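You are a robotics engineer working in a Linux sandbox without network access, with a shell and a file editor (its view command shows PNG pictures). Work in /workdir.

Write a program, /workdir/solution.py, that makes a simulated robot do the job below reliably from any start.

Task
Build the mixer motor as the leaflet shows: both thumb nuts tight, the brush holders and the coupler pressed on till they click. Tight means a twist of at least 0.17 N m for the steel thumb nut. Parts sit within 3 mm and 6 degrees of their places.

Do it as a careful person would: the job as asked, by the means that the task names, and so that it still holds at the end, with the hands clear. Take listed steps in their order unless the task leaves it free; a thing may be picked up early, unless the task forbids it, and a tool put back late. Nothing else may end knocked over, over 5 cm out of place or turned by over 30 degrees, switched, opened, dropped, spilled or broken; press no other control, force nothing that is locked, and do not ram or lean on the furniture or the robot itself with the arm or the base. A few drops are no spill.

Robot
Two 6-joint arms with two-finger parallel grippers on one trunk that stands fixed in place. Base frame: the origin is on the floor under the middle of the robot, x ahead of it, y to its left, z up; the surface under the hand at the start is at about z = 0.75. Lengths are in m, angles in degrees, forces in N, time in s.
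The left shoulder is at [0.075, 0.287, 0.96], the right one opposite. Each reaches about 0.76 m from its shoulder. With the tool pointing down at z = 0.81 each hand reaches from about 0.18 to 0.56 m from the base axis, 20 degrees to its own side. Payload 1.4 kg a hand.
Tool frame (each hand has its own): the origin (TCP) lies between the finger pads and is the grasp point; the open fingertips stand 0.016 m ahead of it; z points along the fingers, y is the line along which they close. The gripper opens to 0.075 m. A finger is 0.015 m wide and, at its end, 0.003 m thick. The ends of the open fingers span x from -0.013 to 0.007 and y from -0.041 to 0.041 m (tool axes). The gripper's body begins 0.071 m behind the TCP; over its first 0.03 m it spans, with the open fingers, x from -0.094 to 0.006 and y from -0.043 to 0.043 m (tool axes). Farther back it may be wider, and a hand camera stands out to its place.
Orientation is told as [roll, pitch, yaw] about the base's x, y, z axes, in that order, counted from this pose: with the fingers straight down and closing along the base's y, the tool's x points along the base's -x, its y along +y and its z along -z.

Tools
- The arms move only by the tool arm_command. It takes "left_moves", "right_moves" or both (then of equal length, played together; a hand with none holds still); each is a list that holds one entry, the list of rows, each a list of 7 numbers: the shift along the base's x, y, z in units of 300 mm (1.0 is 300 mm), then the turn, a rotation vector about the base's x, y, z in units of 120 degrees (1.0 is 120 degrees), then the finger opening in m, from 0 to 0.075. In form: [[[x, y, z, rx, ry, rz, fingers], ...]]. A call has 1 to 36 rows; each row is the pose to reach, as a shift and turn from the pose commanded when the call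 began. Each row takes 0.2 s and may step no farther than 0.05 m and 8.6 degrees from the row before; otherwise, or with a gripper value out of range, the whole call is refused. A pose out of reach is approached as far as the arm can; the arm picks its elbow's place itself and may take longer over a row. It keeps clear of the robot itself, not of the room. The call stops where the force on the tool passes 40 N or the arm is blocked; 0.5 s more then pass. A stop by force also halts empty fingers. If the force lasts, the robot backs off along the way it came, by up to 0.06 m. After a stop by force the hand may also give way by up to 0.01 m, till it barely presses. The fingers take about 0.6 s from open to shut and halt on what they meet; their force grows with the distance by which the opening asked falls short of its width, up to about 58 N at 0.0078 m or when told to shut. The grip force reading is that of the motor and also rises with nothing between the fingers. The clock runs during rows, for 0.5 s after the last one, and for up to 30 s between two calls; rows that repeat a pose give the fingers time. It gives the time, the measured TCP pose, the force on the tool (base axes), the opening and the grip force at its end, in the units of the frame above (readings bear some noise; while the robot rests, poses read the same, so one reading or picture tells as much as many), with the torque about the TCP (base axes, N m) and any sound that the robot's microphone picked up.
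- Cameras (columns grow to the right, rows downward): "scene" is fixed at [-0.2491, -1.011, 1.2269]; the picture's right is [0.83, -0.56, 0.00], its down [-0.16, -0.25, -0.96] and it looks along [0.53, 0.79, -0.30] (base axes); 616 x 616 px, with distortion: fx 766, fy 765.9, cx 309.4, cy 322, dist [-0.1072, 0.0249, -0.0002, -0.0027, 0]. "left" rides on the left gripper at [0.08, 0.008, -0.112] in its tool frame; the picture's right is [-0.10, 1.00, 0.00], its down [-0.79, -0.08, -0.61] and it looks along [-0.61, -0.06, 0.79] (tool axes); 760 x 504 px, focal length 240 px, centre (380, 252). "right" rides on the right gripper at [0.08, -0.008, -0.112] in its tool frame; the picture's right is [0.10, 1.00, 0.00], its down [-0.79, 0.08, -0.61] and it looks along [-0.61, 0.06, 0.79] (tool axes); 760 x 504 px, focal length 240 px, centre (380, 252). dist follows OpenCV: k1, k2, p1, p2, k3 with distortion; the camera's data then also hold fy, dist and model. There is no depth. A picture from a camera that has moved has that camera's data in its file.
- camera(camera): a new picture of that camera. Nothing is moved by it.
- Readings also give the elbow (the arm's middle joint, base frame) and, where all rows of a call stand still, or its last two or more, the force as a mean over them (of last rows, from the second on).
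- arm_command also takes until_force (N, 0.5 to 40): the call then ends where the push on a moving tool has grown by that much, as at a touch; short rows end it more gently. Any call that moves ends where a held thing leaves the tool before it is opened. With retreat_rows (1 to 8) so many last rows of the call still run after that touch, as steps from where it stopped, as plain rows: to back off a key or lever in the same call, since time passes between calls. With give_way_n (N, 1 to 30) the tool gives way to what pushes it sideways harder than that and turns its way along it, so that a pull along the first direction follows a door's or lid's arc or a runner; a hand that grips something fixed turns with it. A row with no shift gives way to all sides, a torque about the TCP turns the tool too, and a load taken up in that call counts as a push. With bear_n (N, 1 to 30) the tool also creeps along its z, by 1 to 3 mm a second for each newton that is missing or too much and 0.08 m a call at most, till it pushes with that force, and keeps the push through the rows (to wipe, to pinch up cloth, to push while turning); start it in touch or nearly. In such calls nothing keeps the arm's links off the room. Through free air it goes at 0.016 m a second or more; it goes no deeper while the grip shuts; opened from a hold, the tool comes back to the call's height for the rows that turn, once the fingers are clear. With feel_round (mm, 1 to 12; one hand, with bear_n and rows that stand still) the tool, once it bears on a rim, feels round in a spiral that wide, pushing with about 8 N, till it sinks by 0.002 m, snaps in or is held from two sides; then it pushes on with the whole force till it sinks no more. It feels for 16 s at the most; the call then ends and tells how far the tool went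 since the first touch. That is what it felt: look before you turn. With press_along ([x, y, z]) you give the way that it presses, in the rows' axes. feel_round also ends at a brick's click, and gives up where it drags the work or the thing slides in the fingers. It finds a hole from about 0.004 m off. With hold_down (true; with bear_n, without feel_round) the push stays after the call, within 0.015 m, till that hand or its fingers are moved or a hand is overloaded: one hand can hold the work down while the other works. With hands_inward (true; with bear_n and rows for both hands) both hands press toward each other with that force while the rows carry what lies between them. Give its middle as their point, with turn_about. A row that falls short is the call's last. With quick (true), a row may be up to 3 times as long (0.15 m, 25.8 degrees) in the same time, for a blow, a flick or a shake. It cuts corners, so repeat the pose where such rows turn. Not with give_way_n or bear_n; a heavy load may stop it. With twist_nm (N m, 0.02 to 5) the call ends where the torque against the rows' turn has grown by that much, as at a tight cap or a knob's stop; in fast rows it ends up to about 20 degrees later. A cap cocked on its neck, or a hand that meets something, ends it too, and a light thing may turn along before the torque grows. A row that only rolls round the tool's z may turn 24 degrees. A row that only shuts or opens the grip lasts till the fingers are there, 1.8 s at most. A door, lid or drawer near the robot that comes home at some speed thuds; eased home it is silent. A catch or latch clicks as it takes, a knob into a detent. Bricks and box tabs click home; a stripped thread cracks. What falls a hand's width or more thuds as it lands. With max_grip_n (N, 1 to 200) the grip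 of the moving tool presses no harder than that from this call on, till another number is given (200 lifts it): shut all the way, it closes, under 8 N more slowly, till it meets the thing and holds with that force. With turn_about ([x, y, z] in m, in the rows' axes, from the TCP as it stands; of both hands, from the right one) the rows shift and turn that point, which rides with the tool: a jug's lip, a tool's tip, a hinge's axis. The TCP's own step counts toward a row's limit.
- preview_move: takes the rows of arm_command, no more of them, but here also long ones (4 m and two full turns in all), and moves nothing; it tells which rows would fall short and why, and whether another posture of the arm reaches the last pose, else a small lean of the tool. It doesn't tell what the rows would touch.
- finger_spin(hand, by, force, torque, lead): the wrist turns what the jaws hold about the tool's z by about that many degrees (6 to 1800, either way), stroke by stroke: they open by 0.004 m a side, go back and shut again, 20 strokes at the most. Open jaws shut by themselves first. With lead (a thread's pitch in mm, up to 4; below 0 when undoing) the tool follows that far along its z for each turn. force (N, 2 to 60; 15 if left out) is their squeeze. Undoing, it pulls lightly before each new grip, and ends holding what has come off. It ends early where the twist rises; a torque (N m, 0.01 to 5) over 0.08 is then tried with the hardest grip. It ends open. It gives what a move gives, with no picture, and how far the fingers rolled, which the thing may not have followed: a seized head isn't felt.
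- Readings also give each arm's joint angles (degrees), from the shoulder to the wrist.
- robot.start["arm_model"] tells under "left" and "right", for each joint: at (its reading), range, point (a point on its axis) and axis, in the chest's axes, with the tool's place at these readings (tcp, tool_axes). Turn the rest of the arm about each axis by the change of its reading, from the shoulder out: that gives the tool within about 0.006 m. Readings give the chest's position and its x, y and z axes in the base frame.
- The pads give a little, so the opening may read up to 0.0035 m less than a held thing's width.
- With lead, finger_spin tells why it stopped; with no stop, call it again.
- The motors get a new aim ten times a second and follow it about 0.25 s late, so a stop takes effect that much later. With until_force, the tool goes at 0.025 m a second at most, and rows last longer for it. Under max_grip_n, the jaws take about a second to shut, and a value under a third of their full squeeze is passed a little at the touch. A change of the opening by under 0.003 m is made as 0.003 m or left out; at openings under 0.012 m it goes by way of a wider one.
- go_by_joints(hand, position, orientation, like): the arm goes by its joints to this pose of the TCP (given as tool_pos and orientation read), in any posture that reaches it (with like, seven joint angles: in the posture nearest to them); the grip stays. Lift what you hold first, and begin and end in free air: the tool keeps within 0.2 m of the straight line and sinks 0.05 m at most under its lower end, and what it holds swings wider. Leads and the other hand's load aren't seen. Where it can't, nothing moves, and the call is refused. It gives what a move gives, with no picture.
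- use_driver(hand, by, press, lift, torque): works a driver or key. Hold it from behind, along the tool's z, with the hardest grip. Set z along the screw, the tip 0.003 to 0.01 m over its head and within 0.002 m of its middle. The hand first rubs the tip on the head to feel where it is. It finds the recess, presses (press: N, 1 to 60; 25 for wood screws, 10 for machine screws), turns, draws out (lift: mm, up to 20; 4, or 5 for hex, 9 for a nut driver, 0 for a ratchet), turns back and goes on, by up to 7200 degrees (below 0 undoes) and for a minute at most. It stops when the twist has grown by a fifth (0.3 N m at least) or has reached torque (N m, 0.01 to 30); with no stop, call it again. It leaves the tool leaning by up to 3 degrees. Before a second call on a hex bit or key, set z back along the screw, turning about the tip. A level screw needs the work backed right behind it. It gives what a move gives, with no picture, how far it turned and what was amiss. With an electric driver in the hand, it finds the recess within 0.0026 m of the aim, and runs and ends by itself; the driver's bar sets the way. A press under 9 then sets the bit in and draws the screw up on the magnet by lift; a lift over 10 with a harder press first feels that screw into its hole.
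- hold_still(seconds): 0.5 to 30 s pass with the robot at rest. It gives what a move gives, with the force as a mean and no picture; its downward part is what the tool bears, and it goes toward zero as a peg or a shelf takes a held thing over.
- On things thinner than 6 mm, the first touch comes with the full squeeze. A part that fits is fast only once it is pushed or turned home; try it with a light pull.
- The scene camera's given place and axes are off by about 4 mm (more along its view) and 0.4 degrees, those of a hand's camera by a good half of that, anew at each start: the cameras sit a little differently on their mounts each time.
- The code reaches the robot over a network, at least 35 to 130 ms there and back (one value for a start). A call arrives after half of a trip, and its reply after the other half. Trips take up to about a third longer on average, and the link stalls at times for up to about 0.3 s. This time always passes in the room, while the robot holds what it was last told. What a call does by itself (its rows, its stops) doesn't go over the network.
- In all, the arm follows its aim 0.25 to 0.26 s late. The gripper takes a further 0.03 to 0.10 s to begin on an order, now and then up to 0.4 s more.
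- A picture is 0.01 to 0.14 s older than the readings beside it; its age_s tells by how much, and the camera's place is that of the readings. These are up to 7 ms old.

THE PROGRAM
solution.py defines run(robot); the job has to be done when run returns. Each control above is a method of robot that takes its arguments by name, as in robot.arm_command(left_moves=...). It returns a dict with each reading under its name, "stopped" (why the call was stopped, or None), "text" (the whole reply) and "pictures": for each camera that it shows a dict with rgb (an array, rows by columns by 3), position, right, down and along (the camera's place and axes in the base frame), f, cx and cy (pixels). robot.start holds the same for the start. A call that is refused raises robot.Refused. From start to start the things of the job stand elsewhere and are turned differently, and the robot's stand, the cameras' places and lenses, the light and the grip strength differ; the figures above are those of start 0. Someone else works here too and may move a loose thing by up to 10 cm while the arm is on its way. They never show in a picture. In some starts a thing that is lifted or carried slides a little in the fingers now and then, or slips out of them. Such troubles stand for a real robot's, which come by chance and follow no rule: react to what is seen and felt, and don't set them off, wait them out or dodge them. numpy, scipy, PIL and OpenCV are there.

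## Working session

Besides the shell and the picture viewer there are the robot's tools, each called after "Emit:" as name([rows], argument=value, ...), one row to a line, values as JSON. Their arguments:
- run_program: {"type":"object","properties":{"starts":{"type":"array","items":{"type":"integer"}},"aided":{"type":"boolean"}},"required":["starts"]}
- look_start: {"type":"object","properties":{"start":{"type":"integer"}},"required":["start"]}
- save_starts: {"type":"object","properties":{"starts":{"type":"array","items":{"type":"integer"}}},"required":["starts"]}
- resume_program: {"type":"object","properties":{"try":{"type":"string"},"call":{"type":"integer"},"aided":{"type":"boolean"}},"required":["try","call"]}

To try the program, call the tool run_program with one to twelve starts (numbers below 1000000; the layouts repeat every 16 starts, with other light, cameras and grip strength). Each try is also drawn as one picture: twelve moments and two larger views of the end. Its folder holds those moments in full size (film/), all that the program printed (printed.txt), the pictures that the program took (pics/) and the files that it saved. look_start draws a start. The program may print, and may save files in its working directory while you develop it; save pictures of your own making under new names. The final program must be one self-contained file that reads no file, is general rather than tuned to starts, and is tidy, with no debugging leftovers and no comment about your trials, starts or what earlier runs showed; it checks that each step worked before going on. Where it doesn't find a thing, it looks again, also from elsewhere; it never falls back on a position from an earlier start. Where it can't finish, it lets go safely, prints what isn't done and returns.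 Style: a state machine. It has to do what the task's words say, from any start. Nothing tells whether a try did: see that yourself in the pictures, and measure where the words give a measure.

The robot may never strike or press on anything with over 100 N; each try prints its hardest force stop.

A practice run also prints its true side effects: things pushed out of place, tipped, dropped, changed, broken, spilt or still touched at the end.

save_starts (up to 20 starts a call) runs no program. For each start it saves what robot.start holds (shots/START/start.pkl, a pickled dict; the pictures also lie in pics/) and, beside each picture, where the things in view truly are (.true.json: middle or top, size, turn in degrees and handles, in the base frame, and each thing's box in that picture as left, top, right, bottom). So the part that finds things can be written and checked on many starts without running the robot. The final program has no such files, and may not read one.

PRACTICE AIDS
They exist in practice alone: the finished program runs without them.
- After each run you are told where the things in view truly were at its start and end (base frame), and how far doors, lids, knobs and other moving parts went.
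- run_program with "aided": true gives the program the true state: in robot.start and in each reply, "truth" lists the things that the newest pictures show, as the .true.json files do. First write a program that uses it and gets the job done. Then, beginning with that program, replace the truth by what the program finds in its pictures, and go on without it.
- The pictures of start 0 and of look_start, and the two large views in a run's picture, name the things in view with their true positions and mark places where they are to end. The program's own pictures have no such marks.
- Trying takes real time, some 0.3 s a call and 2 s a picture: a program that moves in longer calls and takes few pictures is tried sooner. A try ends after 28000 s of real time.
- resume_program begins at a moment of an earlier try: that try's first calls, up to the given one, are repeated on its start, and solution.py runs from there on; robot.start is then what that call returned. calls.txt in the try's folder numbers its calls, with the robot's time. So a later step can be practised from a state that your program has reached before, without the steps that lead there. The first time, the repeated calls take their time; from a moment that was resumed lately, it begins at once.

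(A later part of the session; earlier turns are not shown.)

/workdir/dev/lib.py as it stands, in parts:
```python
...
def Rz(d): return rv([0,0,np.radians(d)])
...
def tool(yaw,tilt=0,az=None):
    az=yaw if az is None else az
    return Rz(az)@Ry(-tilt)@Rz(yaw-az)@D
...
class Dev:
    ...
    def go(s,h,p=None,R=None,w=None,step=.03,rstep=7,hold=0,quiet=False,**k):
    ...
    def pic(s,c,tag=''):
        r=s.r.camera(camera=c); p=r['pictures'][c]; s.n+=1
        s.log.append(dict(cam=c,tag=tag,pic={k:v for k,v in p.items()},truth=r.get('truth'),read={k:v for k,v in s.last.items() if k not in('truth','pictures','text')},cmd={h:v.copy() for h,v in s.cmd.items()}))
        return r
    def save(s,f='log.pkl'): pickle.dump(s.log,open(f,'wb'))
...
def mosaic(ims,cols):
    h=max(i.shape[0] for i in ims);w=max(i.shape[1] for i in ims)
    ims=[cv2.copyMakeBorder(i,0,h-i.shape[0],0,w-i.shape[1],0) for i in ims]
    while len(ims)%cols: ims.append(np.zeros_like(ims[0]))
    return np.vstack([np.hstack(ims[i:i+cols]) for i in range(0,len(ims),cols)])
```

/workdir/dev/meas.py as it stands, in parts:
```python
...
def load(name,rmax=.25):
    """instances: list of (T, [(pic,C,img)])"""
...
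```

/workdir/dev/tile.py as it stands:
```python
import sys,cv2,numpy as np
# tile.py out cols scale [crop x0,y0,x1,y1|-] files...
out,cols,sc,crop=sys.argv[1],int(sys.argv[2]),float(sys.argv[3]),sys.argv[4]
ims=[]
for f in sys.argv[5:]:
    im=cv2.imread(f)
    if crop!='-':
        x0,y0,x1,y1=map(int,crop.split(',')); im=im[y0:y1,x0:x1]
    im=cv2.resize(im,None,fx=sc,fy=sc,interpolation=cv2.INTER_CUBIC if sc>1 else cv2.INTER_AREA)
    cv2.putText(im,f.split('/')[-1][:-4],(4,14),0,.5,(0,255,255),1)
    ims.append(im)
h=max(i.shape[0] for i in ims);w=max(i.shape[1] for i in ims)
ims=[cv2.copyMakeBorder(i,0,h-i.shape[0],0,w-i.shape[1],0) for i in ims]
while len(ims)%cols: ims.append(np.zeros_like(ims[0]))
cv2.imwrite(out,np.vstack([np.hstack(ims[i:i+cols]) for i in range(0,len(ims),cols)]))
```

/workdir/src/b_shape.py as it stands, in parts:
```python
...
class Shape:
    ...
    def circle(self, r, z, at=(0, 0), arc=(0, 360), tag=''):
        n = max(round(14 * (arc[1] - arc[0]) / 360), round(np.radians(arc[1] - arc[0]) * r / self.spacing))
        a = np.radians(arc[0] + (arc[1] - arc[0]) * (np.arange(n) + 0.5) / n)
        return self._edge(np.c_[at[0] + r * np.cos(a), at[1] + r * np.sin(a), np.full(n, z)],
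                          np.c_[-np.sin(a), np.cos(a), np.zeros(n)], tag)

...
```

```bash
cd /workdir; cat src/a_geometry.py src/b_shape.py; cat solution.py
```

```text
import base64
from dataclasses import dataclass, field

import cv2
import numpy as np
from scipy.spatial import ConvexHull
from scipy.spatial.transform import Rotation

MM = 1e-3
UP = np.array([0.0, 0.0, 1.0])


# ---------------------------------------------------------------- geometry

def pose(rotation=None, position=(0, 0, 0)):
    T = np.eye(4)
    if rotation is not None:
        T[:3, :3] = rotation
    T[:3, 3] = position
    return T


def turn(vector):
    return Rotation.from_rotvec(vector).as_matrix()


def turn_vector(rotation):
    return Rotation.from_matrix(rotation).as_rotvec()


def about(axis, degrees):
    c, s = np.cos(np.radians(degrees)), np.sin(np.radians(degrees))
    i, j = (("xyz".index(axis) + k) % 3 for k in (1, 2))
    R = np.eye(3)
    R[i, i], R[i, j], R[j, i], R[j, j] = c, -s, s, c
    return R


def inverse(T):
    return pose(T[:3, :3].T, -T[:3, :3].T @ T[:3, 3])


def carry(T, points):
    return np.asarray(points) @ T[:3, :3].T + T[:3, 3]


def shifted(T, shift):
    return pose(T[:3, :3], T[:3, 3] + shift)


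def nudged(T, step):
    """T shifted by step[:3] and turned about its own origin by step[3:]."""
    return pose(turn(step[3:]) @ T[:3, :3], T[:3, 3] + step[:3])


def gap(A, B):
    """The step that nudges A to B."""
    return np.r_[B[:3, 3] - A[:3, 3], turn_vector(B[:3, :3] @ A[:3, :3].T)]


def heading(T):
    return np.degrees(np.arctan2(T[1, 0], T[0, 0]))


def wrap(degrees, period=360):
    return (degrees + period / 2) % period - period / 2


def length(v):
    return np.linalg.norm(v, axis=-1)


def unit(v):
    return v / np.maximum(length(v), 1e-12)[..., None]


def half_spaces(points):
    """Rows [n, d] of the convex hull of points: n.p + d < 0 inside."""
    return np.unique(ConvexHull(points).equations.round(7), axis=0)


# ---------------------------------------------------------------- part models

class Shape:
    """Edges, solids and colour marks of a thing. Built in mm, kept in m."""

    def __init__(self, spacing=2.0):
        self.spacing = spacing
        self.points, self.tangents, self.tags = np.zeros((0, 3)), np.zeros((0, 3)), []
        self.barrels, self.solids, self.marks = [], [], {}
        self.skin = np.zeros((0, 3))

    def _edge(self, points, tangents, tag):
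        self.points = np.vstack([self.points, points * MM])
        self.tangents = np.vstack([self.tangents, tangents])
        self.tags += [tag] * len(points)
        return self

    def line(self, a, b, tag=''):
        a, b = np.array(a, float), np.array(b, float)
        n = max(1, round(length(b - a) / self.spacing))
        share = (np.arange(n)[:, None] + 0.5) / n
        return self._edge(a + (b - a) * share, np.tile(unit(b - a), (n, 1)), tag)

    def loop(self, corners, z, tag=''):
        for a, b in zip(corners, np.roll(corners, -1, 0)):
            self.line([*a, z], [*b, z], tag)
        return self

    def circle(self, r, z, at=(0, 0), arc=(0, 360), tag=''):
        n = max(round(14 * (arc[1] - arc[0]) / 360), round(np.radians(arc[1] - arc[0]) * r / self.spacing))
        a = np.radians(arc[0] + (arc[1] - arc[0]) * (np.arange(n) + 0.5) / n)
        return self._edge(np.c_[at[0] + r * np.cos(a), at[1] + r * np.sin(a), np.full(n, z)],
                          np.c_[-np.sin(a), np.cos(a), np.zeros(n)], tag)

    def prism(self, corners, z0, z1):
        """A convex solid that hides what lies behind it."""
        self.solids.append(half_spaces(np.array([[*c, z] for c in corners for z in (z0, z1)]) * MM))
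        return self

    def barrel(self, r, z0, z1, at=(0, 0), tag=''):
        """An upright cylinder; its two outline edges depend on the view."""
        zs = np.linspace(z0, z1, max(2, round((z1 - z0) / self.spacing)) + 2)[1:-1]
        self.barrels.append((np.array(at) * MM, r * MM, zs * MM, tag))
        return self.prism(ring(r, 12, at), z0, z1)

    def outline(self, eye):
        """Edge points and tangents as seen from eye, in the shape's own axes."""
        points, tangents = [self.points], [self.tangents]
        for at, r, zs, _ in self.barrels:
            away = eye[:2] - at
            c = min(r / length(away), 1.0)
            along = unit(away)
            across = np.array([-along[1], along[0]]) * np.sqrt(1 - c * c)
            for side in (1, -1):
                points.append(np.c_[np.tile(at + r * (c * along + side * across), (len(zs), 1)), zs])
                tangents.append(np.tile(side * UP, (len(zs), 1)))
        return np.vstack(points), np.vstack(tangents)


def ring(r, n, at=(0, 0)):
    a = np.arange(n) * 2 * np.pi / n
    return np.c_[at[0] + r * np.cos(a), at[1] + r * np.sin(a)]


def rectangle(half_x, half_y, at=(0, 0)):
    return np.array([[1, 1], [-1, 1], [-1, -1], [1, -1]]) * [half_x, half_y] + np.array(at, float)


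def mirrored(quarter):
    """A polygon from the corners of its first quadrant."""
    q = np.array(quarter, float)
    return np.vstack([q, q[::-1] * [-1, 1], -q, q[::-1] * [1, -1]])


def hidden(eye, points, solids, skin=0.5 * MM):
    """Which points lie behind one of the convex solids, seen from eye."""
    out = np.zeros(len(points), bool)
    for planes in solids:
        start = planes[:, :3] @ eye + planes[:, 3] + skin
        slope = (points - eye) @ planes[:, :3].T
        slope[np.abs(slope) < 1e-9] = 1e-9
        cut = -start / slope
        enter = np.where(slope < 0, cut, 0).max(1)
        leave = np.where(slope > 0, cut, 1).min(1)
        out |= enter < np.minimum(leave, 1)
    return out
import sys; sys.path.insert(0,'/workdir/dev')
from lib import *
def run(robot):
    sys.stdout=open('out.txt','w')
    d=Dev(robot); rng=np.random.default_rng(1); tr=robot.start['truth']; P=truth_cloud(tr); xmax=max(t['centre'][0] for t in tr)-.03
    d.go('left',[.25,.4,1.0],tool(0)); d.go('right',[.25,-.4,1.0],tool(0)); d.pic('scene')
    for h,s in(('right',-1),('left',1)):
        for k,t in sorted(enumerate(tr),key=lambda t:s*t[1]['centre'][1]):
            c=np.array(t['centre']);fr=t['name']=='motor frame'
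            if c[1]*s<-(.05 if fr else 0): continue
            if fr: c[2]=.77
            cand=[]
            for i in range(2500):
                yaw=rng.uniform(-110,110);R=tool(yaw,rng.uniform(0,45));C=R@camtool(h)[:3,:3]
                v=np.array([rng.uniform(-.7,.7),rng.uniform(-.75,-.2),1]);v/=np.linalg.norm(v);dist=rng.uniform(.07,.2)
                T=T_(C,c-C@v*dist)@np.linalg.inv(camtool(h))
                if (C@v)[2]>-.35 or T[0,3]>xmax or T[0,3]<.27 or not ok(h,T,5): continue
                U=T.copy();U[2,3]=max(.915,T[2,3])
                if not ok(h,U,5) or clear(T,P)<.018: continue
                if min(clear(T_(R,T[:3,3]+[0,0,z]),P) for z in np.arange(0,U[2,3]-T[2,3]+.01,.015))<.018: continue
                cand.append((dist*v[2],C@v,T,U))
            cand.sort(key=lambda x:x[0]);sel=[]
            for x in cand:
                if all(x[1]@y[1]<(.95 if fr else .85) for y in sel): sel.append(x)
            for _,_,T,U in sorted(sel[:7 if fr else 3],key=lambda x:ik(h,x[2])[6]):
                q0=ik(h,d.cmd[h]);q1=ik(h,U)
                if q0 is not None and abs(q0[6]-q1[6])>120: d.go(h,[.33,s*.2,.93],tool(-s*20,10),step=.045,rstep=8,quiet=True)
                d.go(h,U[:3,3],U[:3,:3],step=.045,rstep=8);d.go(h,T[:3,3],hold=1);d.pic(h,(k,t['name']));d.go(h,U[:3,3],quiet=True);d.pic(h,'up')
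        d.go(h,[.25,s*.4,1.0],tool(0))
    d.save()
```

View /workdir/start0/pics/000_scene.png

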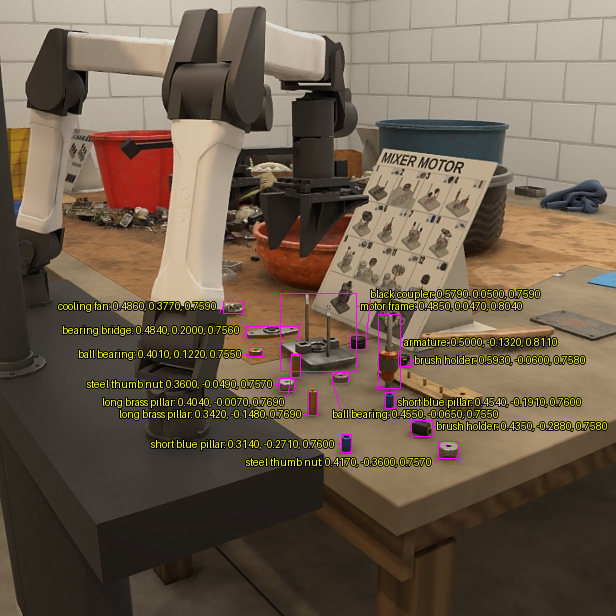

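View /workdir/dev/leaflet.png

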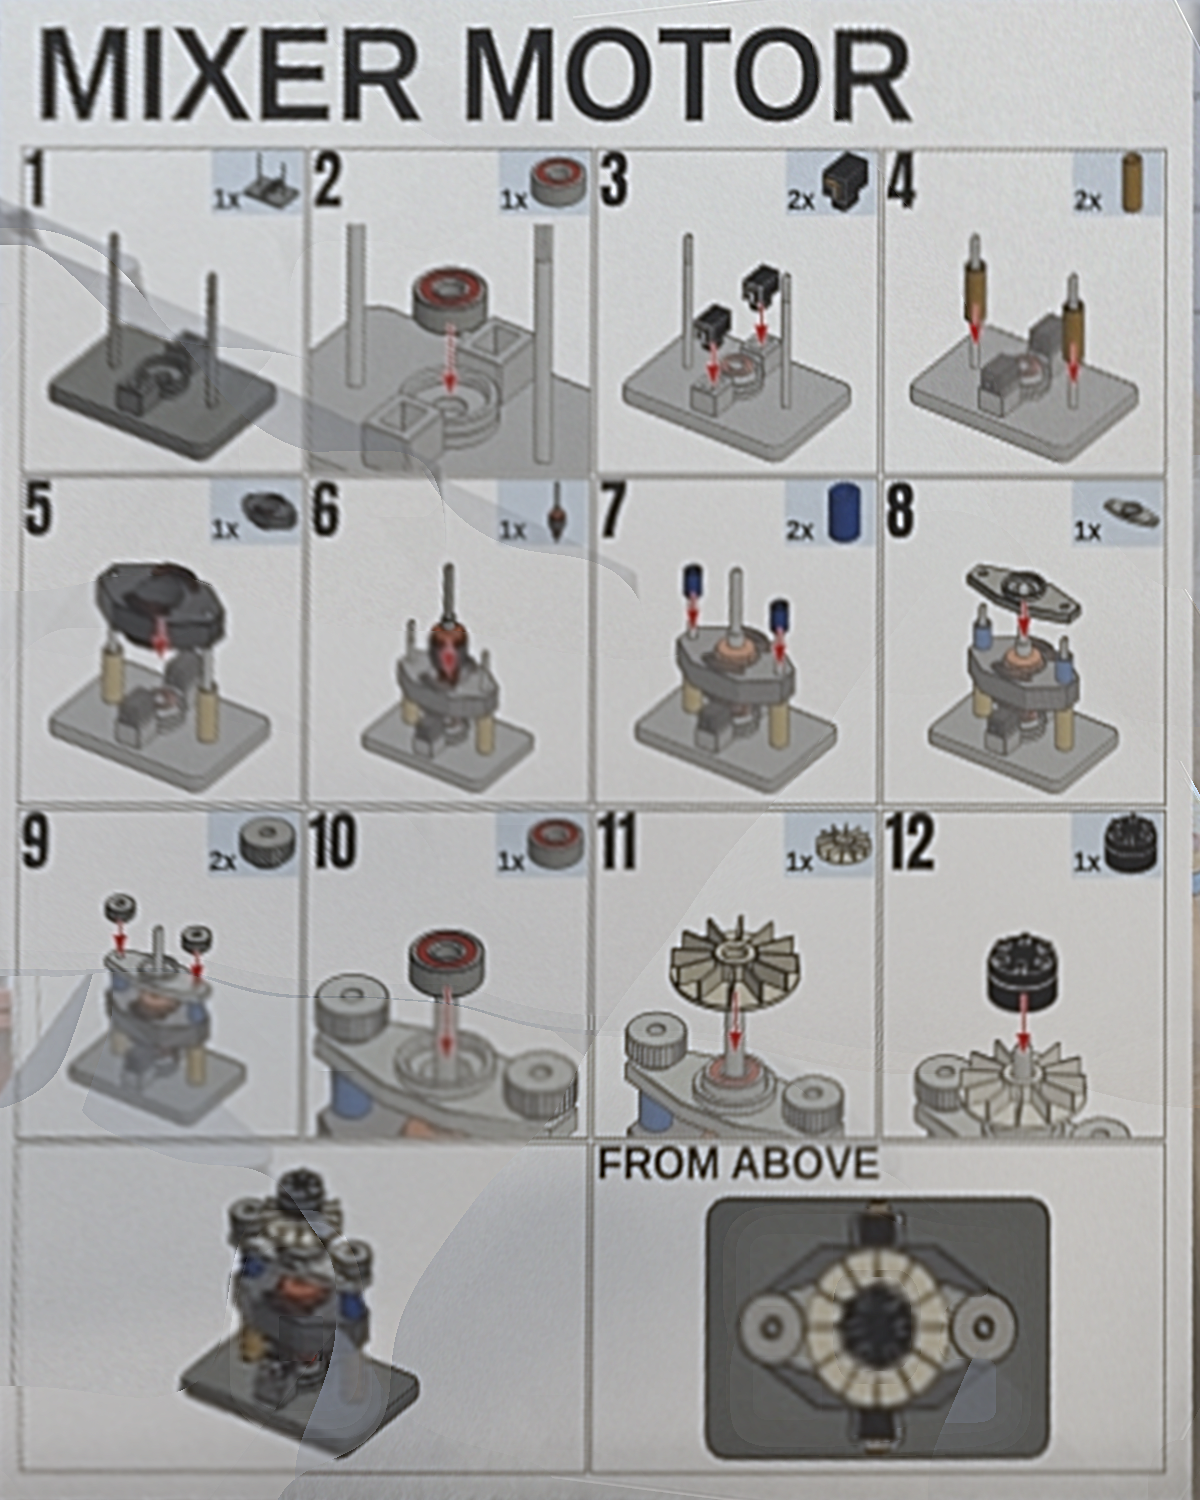

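```bash
cd /workdir; cat dev/meas.py; cat dev/sfm.py; python3 - <<'E'
import pickle,json,glob
for s in (0,):
    d=pickle.load(open(f'shots/{s}/start.pkl','rb'))
    print(d.keys())
    for f in glob.glob(f'shots/{s}/pics/*scene*.true.json'): print(open(f).read()[:1500])
E
```

```text
import sys; sys.path.insert(0,'/workdir/dev')
from lib import *
for f in('a_geometry','b_shape'): exec(open(f'/workdir/src/{f}.py').read())
np.set_printoptions(suppress=True,linewidth=200,precision=2)
def prep(rgb): return cv2.GaussianBlur(np.log(rgb.astype(np.float32)+30),(0,0),.6)
def search(img,uv,n,reach):
    s=np.arange(-reach-1.5,reach+1.51,.5);t=np.c_[-n[:,1],n[:,0]]
    pr=0
    for k in(-.8,0,.8):
        m=(uv[:,None]+s[None,:,None]*n[:,None]+k*t[:,None]).astype(np.float32);pr=pr+cv2.remap(img,m[...,0],m[...,1],cv2.INTER_CUBIC,borderMode=cv2.BORDER_REPLICATE)/3
    g=length(pr[:,2:]-pr[:,:-2]);s=s[2:-2];a,b,c=g[:,:-2],g[:,1:-1],g[:,2:]
    pk=(b>a)&(b>=c);sub=s+.25*(a-c)/np.minimum(a-2*b+c,-1e-9)
    sc=np.where(pk,b**2/(b**2+.08**2)*b**.3*np.exp(-.5*(sub/(reach*.6))**2),0);k=sc.argmax(1);i=np.arange(len(k))
    return sub[i,k]*(sc.max(1)>0),np.where(sc.max(1)>0,b[i,k]**2/(b[i,k]**2+.06**2),0)
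GM=np.ones((504,760),bool);_m=np.zeros((504,760),np.uint8)
cv2.fillPoly(_m,[np.array([[325,208],[300,215],[195,335],[240,420],[275,504],[490,504],[530,420],[585,335],[460,215],[435,208],[432,325],[330,325]])],1);GM=_m==0
def vis(sh,T,p,C):
    eye=carry(inverse(T),C[:3,3]);P,Tg=sh.outline(eye);X=carry(T,P);uv=proj(p,X,C);d=proj(p,X+1e-4*Tg@T[:3,:3].T,C)-uv
    okk=~hidden(eye,P,sh.solids)&(((X-C[:3,3])@C[:3,2])>.02)&(uv>5).all(1)&(uv<[754,498]).all(1)
    okk[okk]=GM[uv[okk,1].astype(int),uv[okk,0].astype(int)];t=unit(d)
    return okk,X,uv,np.c_[t[:,1],-t[:,0]]
def load(name,rmax=.25):
    """instances: list of (T, [(pic,C,img)])"""
    out=[]
    for dn in('runs/006_start0','runs/006_start15','runs/004_start0'):
        L=[l for l in pickle.load(open('/workdir/'+dn+'/log.pkl','rb')) if l['cam']!='scene'];S=pickle.load(open('/workdir/'+dn+'/sfm.pkl','rb'));cnt=np.bincount(S['ci'][S['e']<1],minlength=len(L));ins={}
        for l,C,c in zip(L,S['Ts'],cnt):
            for t in l['truth']:
                if t['name']!=name or c<45: continue
                P=(np.array(t['centre'])-C[:3,3])@C[:3,:3];uv=proj(l['pic'],t['centre'],C)
                if .03<P[2]<rmax and 10<uv[0]<750 and -20<uv[1]<420 and GM[max(0,int(uv[1])),int(uv[0])]: ins.setdefault(tuple(t['centre']),(t,[]))[1].append((P[2],l['pic'],C))
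        for t,v in ins.values():
            v=[(p,C.copy(),prep(p['rgb'])) for _,p,C in sorted(v,key=lambda x:x[0])[:10]]
            if len(v)>=3: out.append((t,v))
    return out
def coarse(sh,T,v,rng=7,yaws=(0,)):
    """per-view image shift search, then triangulate the origin"""
    A=np.zeros((3,3));b=np.zeros(3);best=None
    for yw in yaws:
        Ty=T@pose(about('z',yw)) if np.isscalar(yw) else pose(yw@T[:3,:3],T[:3,3]);g=np.stack(np.meshgrid(*[np.arange(-rng,rng+.1,1)]*2,np.arange(-4,4.1,1)),-1).reshape(-1,3)*MM;sc=np.zeros(len(g))
        for p,C,img in v:
            okk,X,uv,n=vis(sh,Ty,p,C)
            if okk.sum()<10: continue
            k=np.nonzero(okk)[0][::max(1,okk.sum()//120)];gx=cv2.Sobel(img,-1,1,0)/8;gy=cv2.Sobel(img,-1,0,1)/8
            u=proj(p,X[k][None]+g[:,None],C).astype(np.float32);e=length(cv2.remap(gx,u[...,0],u[...,1],1)*n[k,0,None]+cv2.remap(gy,u[...,0],u[...,1],1)*n[k,1,None]);sc+=(e/(e+.1)).mean(1)
        if best is None or sc.max()>best[0]: best=sc.max(),shifted(Ty,g[sc.argmax()])
    return best[1]
def calibrate(build,par,free,insts,reaches=(3,3,2,2,1.5,1.5,1.2,1.2),psig=1.5):
    """insts: list of [T, views]; refines par, T and per-view camera slack"""
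    p0=dict(par)
    for reach in reaches:
        sh=build(par);dsh=[build({**par,k:par[k]+1e-3}) for k in free];nf=len(free);H=np.eye(nf)/psig**2;g=np.array([(p0[k]-par[k])/psig**2 for k in free]);st=[];rs=[]
        for I in insts:
            T=I[0];nv=len(I[1]);N=nf+6+3*nv;Hi=np.zeros((N,N));gi=np.zeros(N);Hi[nf:,nf:]=np.diag([1e-2]*3+[1/.5**2]*2+[1e-2]+[1/.4**2]*3*nv)
            if not isinstance(I[-1],dict): I.append({'z':T[:3,2].copy(),'s':np.zeros((nv,3))})
            gi[nf+3:nf+5]=np.degrees(np.cross(T[:3,2],I[2]['z']))[:2]/.5**2;gi[nf+6:]=-I[2]['s'].ravel()/.4**2
            for j,(p,C,img) in enumerate(I[1]):
                okk,X,uv,n=vis(sh,T,p,C)
                if okk.sum()<10: continue
                X,uv,n=X[okk],uv[okk],n[okk];r,w=search(img,uv,n,reach*1.3);rs.append(r[w>.5]);w=w/(1+(r/(reach*.4))**2)/1.2**2
                G=np.stack([((proj(p,X+1e-6*e,C)-uv)*n).sum(1)*1e3 for e in np.eye(3)],1);J=np.zeros((len(r),N));eye=carry(inverse(T),C[:3,3])
                for i,d in enumerate(dsh):
                    Q=d.outline(eye)[0]
                    if len(Q)==len(okk): J[:,i]=((carry(T,Q[okk])-X)*1e6*G).sum(1)
                J[:,nf:nf+3]=G;J[:,nf+3:nf+6]=np.cross(X-T[:3,3],G)*1e3*np.pi/180;J[:,nf+6+3*j:nf+9+3*j]=-G
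                Hi+=J.T@(J*w[:,None]);gi+=J.T@(w*r)
            K=np.linalg.solve(Hi[nf:,nf:],np.c_[Hi[nf:,:nf],gi[nf:]]);H+=Hi[:nf,:nf]-Hi[:nf,nf:]@K[:,:-1];g=g+gi[:nf]-Hi[:nf,nf:]@K[:,-1];st.append(K)
        d=np.linalg.solve(H,g) if nf else np.zeros(0)
        for k,x in zip(free,d): par[k]+=x
        for I,K in zip(insts,st):
            x=K[:,-1]-K[:,:-1]@d;I[0]=nudged(I[0],np.r_[x[:3]*MM,np.radians(x[3:6])]);I[2]['s']+=x[6:].reshape(-1,3)
            for j,(p,C,img) in enumerate(I[1]): C[:3,3]+=x[6+3*j:9+3*j]*MM
    sd=np.sqrt(np.diag(np.linalg.inv(H))) if nf else []
    print(' '.join(f'{k}={par[k]:.2f}({s:.2f})' for k,s in zip(free,sd)),'| mad px %.2f'%np.median(abs(np.concatenate(rs))))
def overlay(sh,T,view,c,half,n=400):
    p,C,_=view;c=carry(T,np.array(c)*MM);im=look_at(p,c,half,n,C);okk,X,uv,_=vis(sh,T,p,C)
    v=unit(c-C[:3,3]);ex=unit(np.cross(v,UP));ey=np.cross(v,ex);d=X[okk]-C[:3,3];d=d/(d@v)[:,None]*length(c-C[:3,3])
    for u in np.c_[d@ex,d@ey]/half*n/2+n/2: cv2.circle(im,tuple((u*16).astype(int)),14,(0,255,0),-1,16,4)
    return im
def stack(insts,z,xr,yr,res=.00025,step=.005,nmax=8):
    acc=0;wt=0
    for I in insts:
        T=I[0]
        for p,C,_ in I[1][:nmax]:
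            im=plane_view(p,carry(T,[0,0,z*MM]),T[:3,0],T[:3,1],xr,yr,res,C).astype(np.float32);m=cv2.erode((im.sum(2)>0).astype(np.uint8),np.ones((9,9)))
            l=cv2.GaussianBlur(np.log(im+30),(0,0),1);g=np.hypot(length(cv2.Sobel(l,-1,1,0)),length(cv2.Sobel(l,-1,0,1)));acc=acc+m*g/(g+.5);wt=wt+m
    im=cv2.cvtColor(np.clip(acc/(wt+.5)*420,0,255).astype(np.uint8),8);im=grid(im,xr,yr,res,step);cv2.putText(im,f'z={z}',(30,30),0,.5,(0,0,255),2);return im
import sys; sys.path.insert(0,'/workdir/dev')
from lib import *
import scipy.sparse as sp
from scipy.sparse.csgraph import connected_components
def gmask():
    m=np.full((504,760),255,np.uint8)
    cv2.fillPoly(m,[np.array([[325,205],[195,335],[240,420],[275,504],[490,504],[530,420],[585,335],[435,205],[428,325],[335,325]])],0)
    return m
def feats(rgb,mask):
    g=cv2.cvtColor(rgb,cv2.COLOR_RGB2GRAY)
    k,d=cv2.SIFT_create(2500,contrastThreshold=.012,enable_precise_upscale=True).detectAndCompute(g,mask)
    d=np.sqrt(d/d.sum(1,keepdims=True))
    return np.array([p.pt for p in k]),d.astype(np.float32)
def skew(v):
    S=np.zeros(v.shape[:-1]+(3,3));S[...,0,1]=-v[...,2];S[...,0,2]=v[...,1];S[...,1,0]=v[...,2];S[...,1,2]=-v[...,0];S[...,2,0]=-v[...,1];S[...,2,1]=v[...,0];return S
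def ba(Ts,T0,X,ci,pi,xy,f,iters=15,c=1.0,sp_=.02,sr=.2):
    n=len(Ts);m=len(X);Ts=Ts.copy();X=X.copy();lam=1e-4
    for it in range(iters):
        R=Ts[ci,:3,:3];d=X[pi]-Ts[ci,:3,3];P=np.einsum('nji,nj->ni',R,d);z=np.maximum(P[:,2],.02)
        r=(P[:,:2]/z[:,None]-xy)*f[ci,None];e=np.linalg.norm(r,axis=1);w=1/(1+(e/c)**2)*(P[:,2]>.02)
        A=np.zeros((len(r),2,3));A[:,0,0]=A[:,1,1]=1/z;A[:,:,2]=-P[:,:2]/z[:,None]**2;A*=f[ci,None,None]
        Jx=A@R.transpose(0,2,1);Jc=np.concatenate([-Jx,Jx@skew(d)],2)
        V=np.zeros((m,3,3));np.add.at(V,pi,w[:,None,None]*Jx.transpose(0,2,1)@Jx);V+=np.eye(3)*(1e-1+lam*np.trace(V,axis1=1,axis2=2)[:,None,None]*1e-2)
        gx=np.zeros((m,3));np.add.at(gx,pi,w[:,None]*np.einsum('nki,nk->ni',Jx,r))
        U=np.zeros((n,6,6));np.add.at(U,ci,w[:,None,None]*Jc.transpose(0,2,1)@Jc)
        gc=np.zeros((n,6));np.add.at(gc,ci,w[:,None]*np.einsum('nki,nk->ni',Jc,r))
        pr=np.array([1/sp_**2]*3+[1/sr**2]*3);U+=np.diag(pr)
        gc+=pr*np.c_[Ts[:,:3,3]-T0[:,:3,3],Rot.from_matrix(Ts[:,:3,:3]@T0[:,:3,:3].transpose(0,2,1)).as_rotvec()]
        Wm=w[:,None,None]*Jc.transpose(0,2,1)@Jx
        rows=(ci[:,None,None]*6+np.arange(6)[:,None])+np.zeros((1,1,3),int);cols=(pi[:,None,None]*3+np.arange(3))+np.zeros((1,6,1),int)
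        Vi=np.linalg.inv(V);W=sp.csr_matrix((Wm.ravel(),(rows.ravel(),cols.ravel())),shape=(6*n,3*m));Y=sp.csr_matrix(((Wm@Vi[pi]).ravel(),(rows.ravel(),cols.ravel())),shape=(6*n,3*m))
        S=sp.block_diag(U).toarray()-(Y@W.T).toarray()
        dc=-np.linalg.solve(S,gc.ravel()-Y@gx.ravel());dx=-np.einsum('nij,nj->ni',Vi,gx+(W.T@dc).reshape(-1,3));dc=dc.reshape(-1,6)
        Ts[:,:3,3]+=dc[:,:3];Ts[:,:3,:3]=Rot.from_rotvec(dc[:,3:]).as_matrix()@Ts[:,:3,:3];X+=dx
    return Ts,X,e
def triang(Ts,ci,pi,xy,m):
    d=np.einsum('nij,nj->ni',Ts[ci,:3,:3],np.c_[xy,np.ones(len(xy))]);d/=np.linalg.norm(d,axis=1)[:,None]
    M=np.eye(3)-d[:,:,None]*d[:,None,:];A=np.zeros((m,3,3));b=np.zeros((m,3));np.add.at(A,pi,M);np.add.at(b,pi,np.einsum('nij,nj->ni',M,Ts[ci,:3,3]))
    far=np.zeros((m,3));far[pi]=Ts[ci,:3,3]+d*.5
    return np.linalg.solve(A+1e-5*np.eye(3),(b+1e-5*far)[...,None])[...,0]
def run(dirn):
    L=[l for l in pickle.load(open(dirn+'/log.pkl','rb')) if l['cam']!='scene']
    F=[feats(l['pic']['rgb'],gmask()) for l in L];T0=np.array([camT(l['pic']) for l in L]);f=np.array([l['pic']['f'] for l in L])
    N=[(F[i][0]+.5-[380,252])/f[i] for i in range(len(L))];off=np.cumsum([0]+[len(x) for x in N]);E=[]
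    for i in range(len(L)):
        dist=np.linalg.norm(T0[:,:3,3]-T0[i,:3,3],axis=1)+.15*np.linalg.norm(T0[:,:3,2]-T0[i,:3,2],axis=1)
        for j in np.argsort(dist)[1:20]:
            S=F[i][1]@F[j][1].T;a=S.argmax(1);b=S.argmax(0);s1=S[np.arange(len(a)),a];S[np.arange(len(a)),a]=0;s2=S.max(1)
            k=np.nonzero((b[a]==np.arange(len(a)))&((1-s1)<.55*(1-s2)))[0]
            if len(k)<25: continue
            Rr=T0[j,:3,:3].T@T0[i,:3,:3];t=T0[j,:3,:3].T@(T0[i,:3,3]-T0[j,:3,3])
            _,inl=cv2.findEssentialMat(N[i][k],N[j][a[k]],np.eye(3),cv2.RANSAC,.999,.8/240)
            if inl is None or inl.sum()<20: continue
            k=k[inl.ravel()>0];E.append(np.c_[k+off[i],a[k]+off[j]])
    E=np.vstack(E);nc,lab=connected_components(sp.coo_matrix((np.ones(len(E)),(E[:,0],E[:,1])),shape=(off[-1],)*2),directed=False)
    cam=np.repeat(np.arange(len(L)),np.diff(off));xy=np.vstack(N)
    cnt=np.bincount(lab);uq=np.bincount(np.unique(np.c_[lab,cam],axis=0)[:,0]);ok=((cnt>=3)&(uq>=cnt*.9))[lab]
    ci=cam[ok];xy=xy[ok];pi=np.unique(lab[ok],return_inverse=True)[1];m=pi.max()+1
    Ts=T0.copy()
    for c in(15,6,2,1,.5):
        X=triang(Ts,ci,pi,xy,m);Ts,X,e=ba(Ts,T0,X,ci,pi,xy,f,8,c);print(c,m,len(e),np.median(e),(e<1).mean())
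    print('obs per cam',np.bincount(ci[e<1],minlength=len(L)))
    pickle.dump(dict(Ts=Ts,X=X,ci=ci,pi=pi,xy=xy,e=e),open(dirn+'/sfm.pkl','wb'))
if __name__=='__main__': run(sys.argv[1])
dict_keys(['stopped', 'text', 't', 'left_tool_pos', 'left_orientation', 'left_wrist_force', 'left_torque', 'left_width', 'left_finger_force', 'left_joint angles', 'left_elbow', 'right_tool_pos', 'right_orientation', 'right_wrist_force', 'right_torque', 'right_width', 'right_finger_force', 'right_joint angles', 'right_elbow', 'chest position', 'chest axes', 'pictures', 'arm_model'])
{"time_s": 0.0, "things": [{"name": "motor frame", "centre": [0.485, 0.047, 0.804], "size": [0.13, 0.09, 0.108], "yaw": -96.0, "tilt": 0, "foot_top_z": [0.75, 0.858], "box": [280, 293, 356, 371]}, {"name": "ball bearing", "centre": [0.401, 0.122, 0.755], "size": [0.026, 0.026, 0.01], "yaw": -180.0, "tilt": 0, "foot_top_z": [0.75, 0.76], "box": [248, 347, 262, 356]}, {"name": "ball bearing", "centre": [0.455, -0.065, 0.755], "size": [0.026, 0.026, 0.01], "yaw": 107.0, "tilt": 0, "foot_top_z": [0.75, 0.76], "box": [332, 372, 348, 383]}, {"name": "long brass pillar", "centre": [0.404, -0.007, 0.769], "size": [0.014, 0.014, 0.038], "yaw": -178.0, "tilt": 0, "foot_top_z": [0.75, 0.788], "box": [291, 354, 300, 377]}, {"name": "short blue pillar", "centre": [0.454, -0.191, 0.76], "size": [0.014, 0.014, 0.02], "yaw": 66.0, "tilt": 0, "foot_top_z": [0.75, 0.77], "box": [385, 392, 394, 408]}, {"name": "long brass pillar", "centre": [0.342, -0.148, 0.769], "size": [0.014, 0.014, 0.038], "yaw": 108.0, "tilt": 0, "foot_top_z": [0.75, 0.788], "box": [308, 389, 317, 415]}, {"name": "short blue pillar", "centre": [0.314, -0.271, 0.76], "size": [0.014, 0.014, 0.02], "yaw": -60.0, "tilt": 0, "foot_top_z": [0.75, 0.77], "box": [341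, 434, 351, 452]}, {"name": "stator", "centre": [0.366, 0.348, 0.766], "size": [0.096, 0.056, 0.033], "yaw": 129.0, "tilt": 0, "foot_top_z": [0.75, 0.783]}, {"name": "armature", "centre": [0.5, -0.132, 0.811], "size": [0.035, 0.035, 0.123], "yaw": 93.0, "tilt": 0, "fo
```

```bash
cd /workdir; cat > dev/layouts.py <<'E'
import json,glob,sys
sys.path.insert(0,'/workdir/dev')
from lib import *
def layout(s):
    out={}
    for f in glob.glob(f'/workdir/shots/{s}/pics/*.true.json'):
        j=json.load(open(f)); j=j if isinstance(j,list) else j.get('things',j)
        for t in j: out[(t['name'],tuple(t['centre']))]=t
    return list(out.values())
if __name__=='__main__':
    ims=[]
    col={'motor frame':(90,90,90),'ball bearing':(0,0,255),'brush holder':(0,0,0),'long brass pillar':(0,160,200),'short blue pillar':(255,0,0),'armature':(0,100,255),'steel thumb nut':(150,150,150),'cooling fan':(100,200,100),'black coupler':(128,0,128)}
    for s in range(16):
        im=np.full((330,480,3),255,np.uint8);k=450
        P=lambda x,y:(int(240-y*k),int(330-(x-.02)*k))
        for sg in(1,-1):
            for r in(.3,.4,.5): cv2.circle(im,P(.06,sg*.3),int(r*k),(200,230,200) if sg>0 else (230,200,200),1)
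        L=layout(s)
        for t in L:
            c=t['centre'];R=Rz(t['yaw']);sz=t['size']
            pts=np.array([P(*(np.array(c)+R@[a*sz[0]/2,b*sz[1]/2,0])[:2]) for a,b in((1,1),(1,-1),(-1,-1),(-1,1))])
            cv2.fillPoly(im,[pts],col.get(t['name'],(200,150,100)))
            cv2.putText(im,t['name'].split()[-1][:4],(P(*c[:2])[0]+6,P(*c[:2])[1]-6),0,.33,(0,0,0),1)
        cv2.putText(im,f'{s} n={len(L)}',(5,20),0,.6,(0,0,0),1);ims.append(im)
    cv2.imwrite('/workdir/dev/layouts.png',mosaic(ims,4))
E
python3 dev/layouts.py
```

```text
(no output)
```

View /workdir/dev/layouts.png

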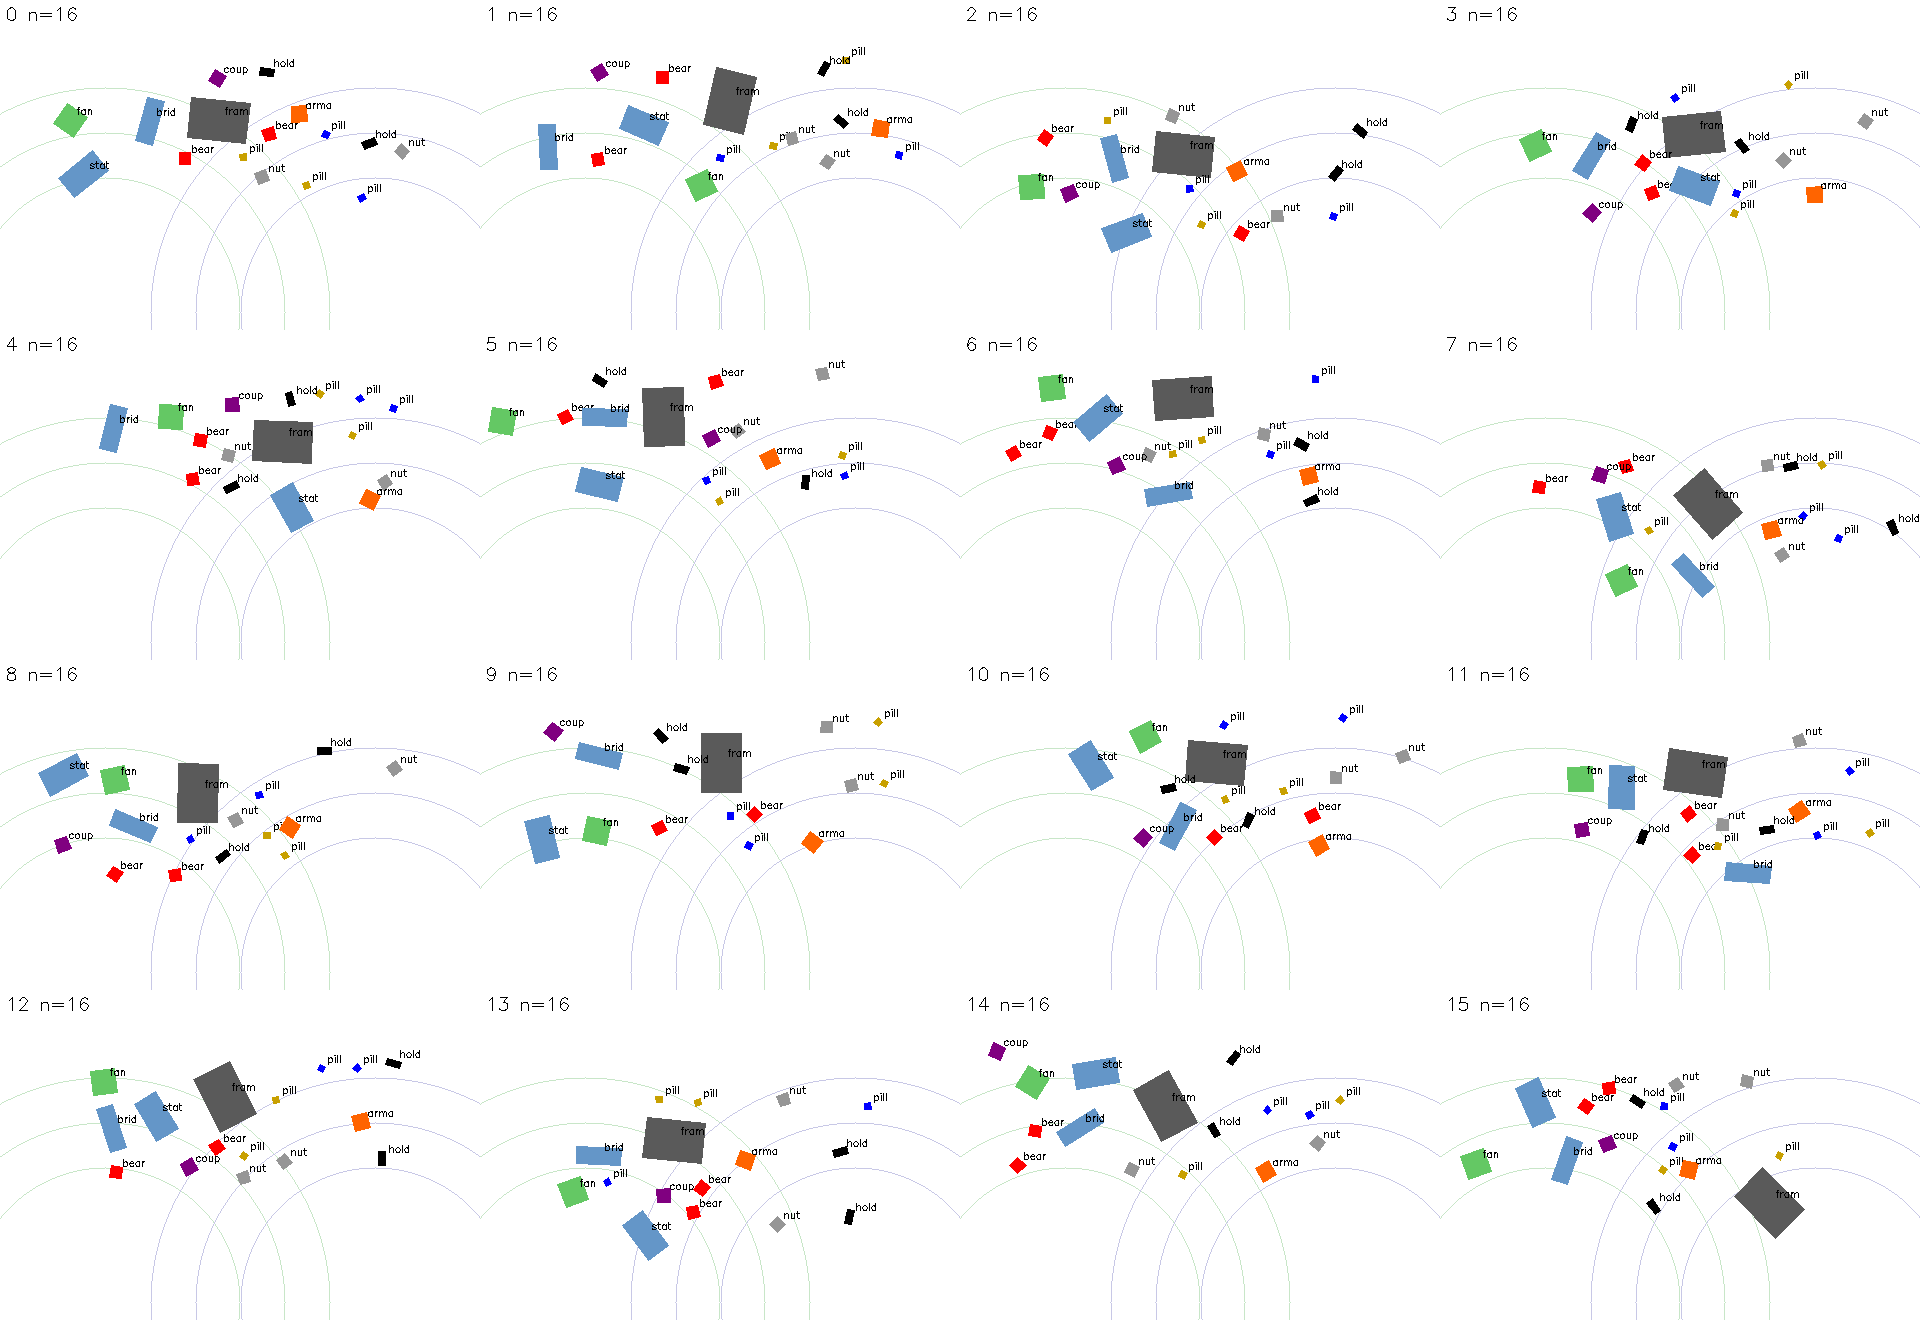

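```bash
cd /workdir; for d in runs/004_start0 runs/004_start2 runs/006_start0 runs/006_start15; do ls -l --time-style=full-iso $d/pics | awk 'NR==2{print $7} END{print $7}' | tr '\n' ' '; stat -c %y $d/log.pkl; done; python3 - <<'E'
import sys; sys.path.insert(0,'dev')
from layouts import *
for t in layout(15): print(t['name'],t['centre'],t['yaw'])
E
python3 dev/tile.py /tmp/a.png 3 1 - shots/15/pics/*scene.png shots/15/pics/*right.png
```

```text
00:00:00.000000000 00:00:00.000000000 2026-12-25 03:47:33.665899849 +0000
00:00:00.000000000 00:00:00.000000000 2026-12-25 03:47:32.961899828 +0000
00:00:00.000000000 00:00:00.000000000 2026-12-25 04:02:38.513927826 +0000
00:00:00.000000000 00:00:00.000000000 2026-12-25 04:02:21.897927313 +0000
motor frame [0.28, -0.198, 0.804] -135.0
ball bearing [0.535, 0.158, 0.755] 96.0
ball bearing [0.494, 0.209, 0.755] -37.0
long brass pillar [0.353, 0.037, 0.769] -39.0
short blue pillar [0.405, 0.015, 0.76] -28.0
long brass pillar [0.385, -0.221, 0.769] 151.0
short blue pillar [0.495, 0.035, 0.76] 178.0
stator [0.503, 0.321, 0.766] 24.0
armature [0.354, -0.02, 0.811] 76.0
bearing bridge [0.374, 0.251, 0.756] 161.0
cooling fan [0.367, 0.453, 0.759] 108.0
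brush holder [0.505, 0.094, 0.758] 147.0
steel thumb nut [0.55, -0.149, 0.757] -103.0
brush holder [0.272, 0.058, 0.758] -53.0
steel thumb nut [0.542, 0.008, 0.757] -146.0
black coupler [0.411, 0.161, 0.759] -159.0
```

View /tmp/a.png

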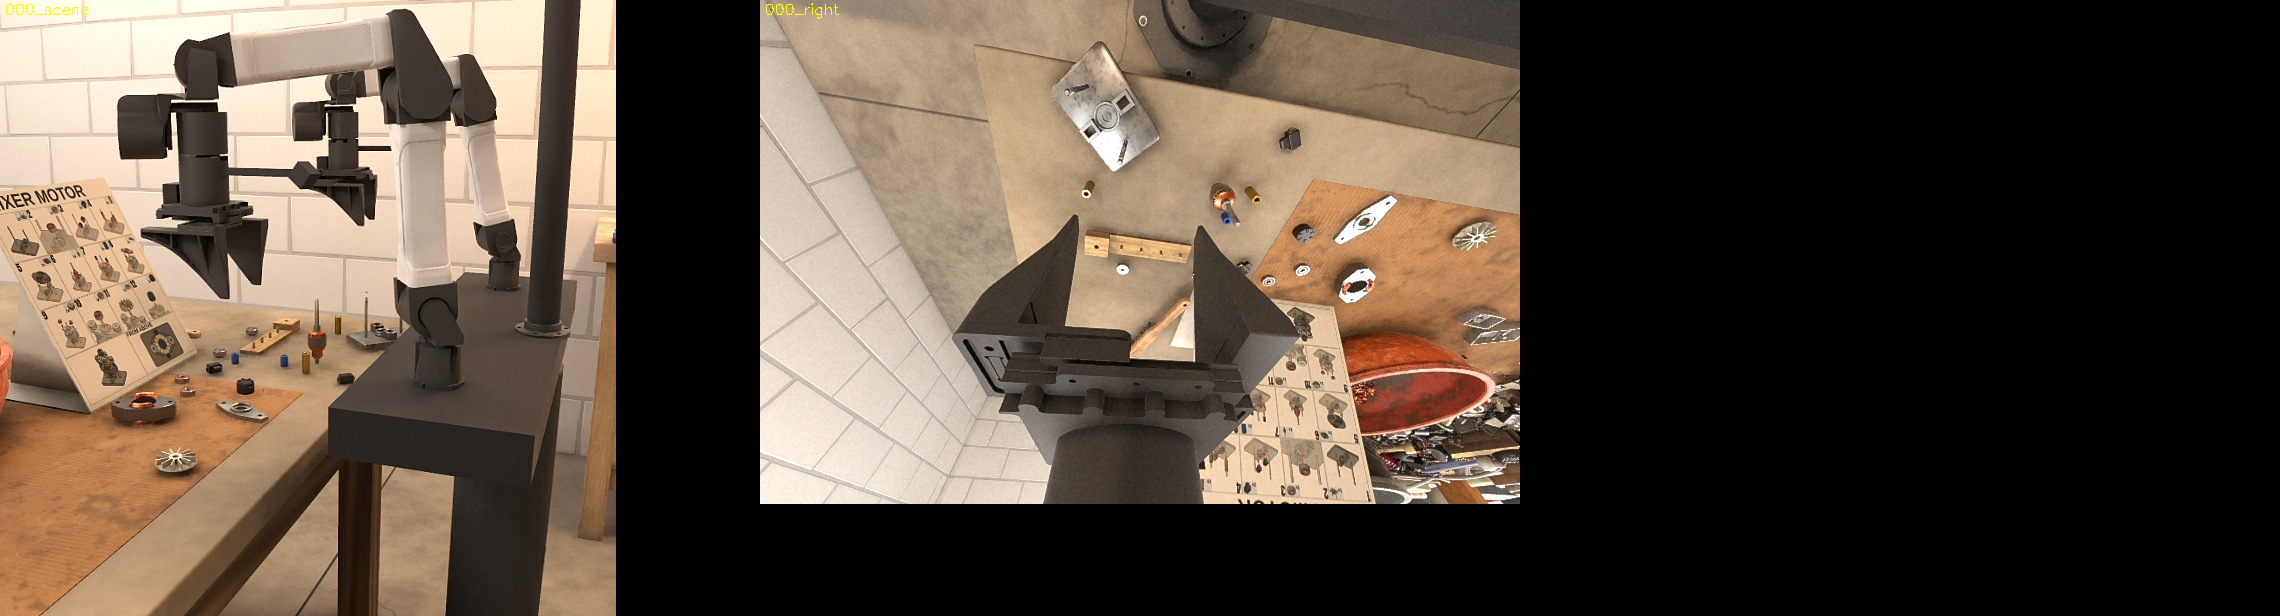

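```bash
cd /workdir; cat > solution.py <<'E'
import sys; sys.path.insert(0,'/workdir/dev')
from lib import *
def run(robot):
    sys.stdout=open('out.txt','w')
    d=Dev(robot); h='right'
    def fr():
        r=d.pic(h); print([(t['centre'],t['yaw'],t['tilt']) for t in r['truth'] if t['name']=='motor frame'])
    c=np.array([.2998,-.2178,0])
    d.go(h,c+[0,0,.9],tool(-45),w=.04,hold=2);fr()
    d.go(h,c+[0,0,.785],hold=2,step=.015);fr()
    d.go(h,w=0,hold=5);fr()
    print(robot.hold_still(seconds=1)['text'])
    d.go(h,c+[0,0,.81],hold=3,step=.005);fr()
    print(robot.hold_still(seconds=1)['text'])
    d.go(h,[.328,-.115,.81],tool(0),hold=3,step=.01,rstep=4);fr();d.pic('scene')
    d.go(h,[.328,-.115,.785],hold=3,step=.005);fr()
    d.go(h,w=.04,hold=3);fr()
    d.go(h,[.328,-.115,.92],hold=2);fr()
    # small steps
    for ax in range(3):
        for k in [1,2,3,4,5,4,3,2,1,0,-1,-2,0]:
            p=np.array([.328,-.115,.92]);p[ax]+=k*.0005;d.go(h,p)
    d.save()
E
```

```text
(no output)
```

Emit:
run_program(starts=[15], aided=true)

```text
start 15: the program ran to its end; ended at 52 s after 58 calls; force stops 0; side effects: none; picture: runs/007_start15/film.png
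truly, at the start (base frame, m): motor frame middle [0.28, -0.198, 0.804], turned -135.0 degrees; ball bearing middle [0.535, 0.158, 0.755], turned 96.0 degrees; ball bearing middle [0.494, 0.209, 0.755], turned -37.0 degrees; long brass pillar middle [0.353, 0.037, 0.769], turned -39.0 degrees; short blue pillar middle [0.405, 0.015, 0.76], turned -28.0 degrees; long brass pillar middle [0.385, -0.221, 0.769], turned 151.0 degrees; short blue pillar middle [0.495, 0.035, 0.76], turned 178.0 degrees; stator middle [0.503, 0.321, 0.766], turned 24.0 degrees; armature middle [0.354, -0.02, 0.811], turned 76.0 degrees; bearing bridge middle [0.374, 0.251, 0.756], turned 161.0 degrees; cooling fan middle [0.367, 0.453, 0.759], turned 108.0 degrees; brush holder middle [0.505, 0.094, 0.758], turned 147.0 degrees; steel thumb nut middle [0.55, -0.149, 0.757], turned -103.0 degrees; brush holder middle [0.272, 0.058, 0.758], turned -53.0 degrees; steel thumb nut middle [0.542, 0.008, 0.757], turned -146.0 degrees; black coupler middle [0.411, 0.161, 0.759], turned -159.0 degrees
truly, at the end (base frame, m): motor frame middle [0.319, -0.119, 0.804], turned -87.0 degrees; ball bearing middle [0.535, 0.158, 0.755], turned 96.0 degrees; ball bearing middle [0.494, 0.209, 0.755], turned -37.0 degrees; long brass pillar middle [0.353, 0.037, 0.769], turned -39.0 degrees; short blue pillar middle [0.405, 0.015, 0.76], turned -28.0 degrees; long brass pillar middle [0.385, -0.221, 0.769], turned 151.0 degrees; short blue pillar middle [0.495, 0.035, 0.76], turned 178.0 degrees; stator middle [0.503, 0.321, 0.766], turned 24.0 degrees; armature middle [0.354, -0.02, 0.811], turned 76.0 degrees; bearing bridge middle [0.374, 0.251, 0.756], turned 161.0 degrees; cooling fan middle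 [0.367, 0.453, 0.759], turned 108.0 degrees; brush holder middle [0.505, 0.094, 0.758], turned 147.0 degrees; steel thumb nut middle [0.55, -0.149, 0.757], turned -103.0 degrees; brush holder middle [0.272, 0.058, 0.758], turned -53.0 degrees; steel thumb nut middle [0.542, 0.008, 0.757], turned -146.0 degrees; black coupler middle [0.411, 0.161, 0.759], turned -159.0 degrees
```

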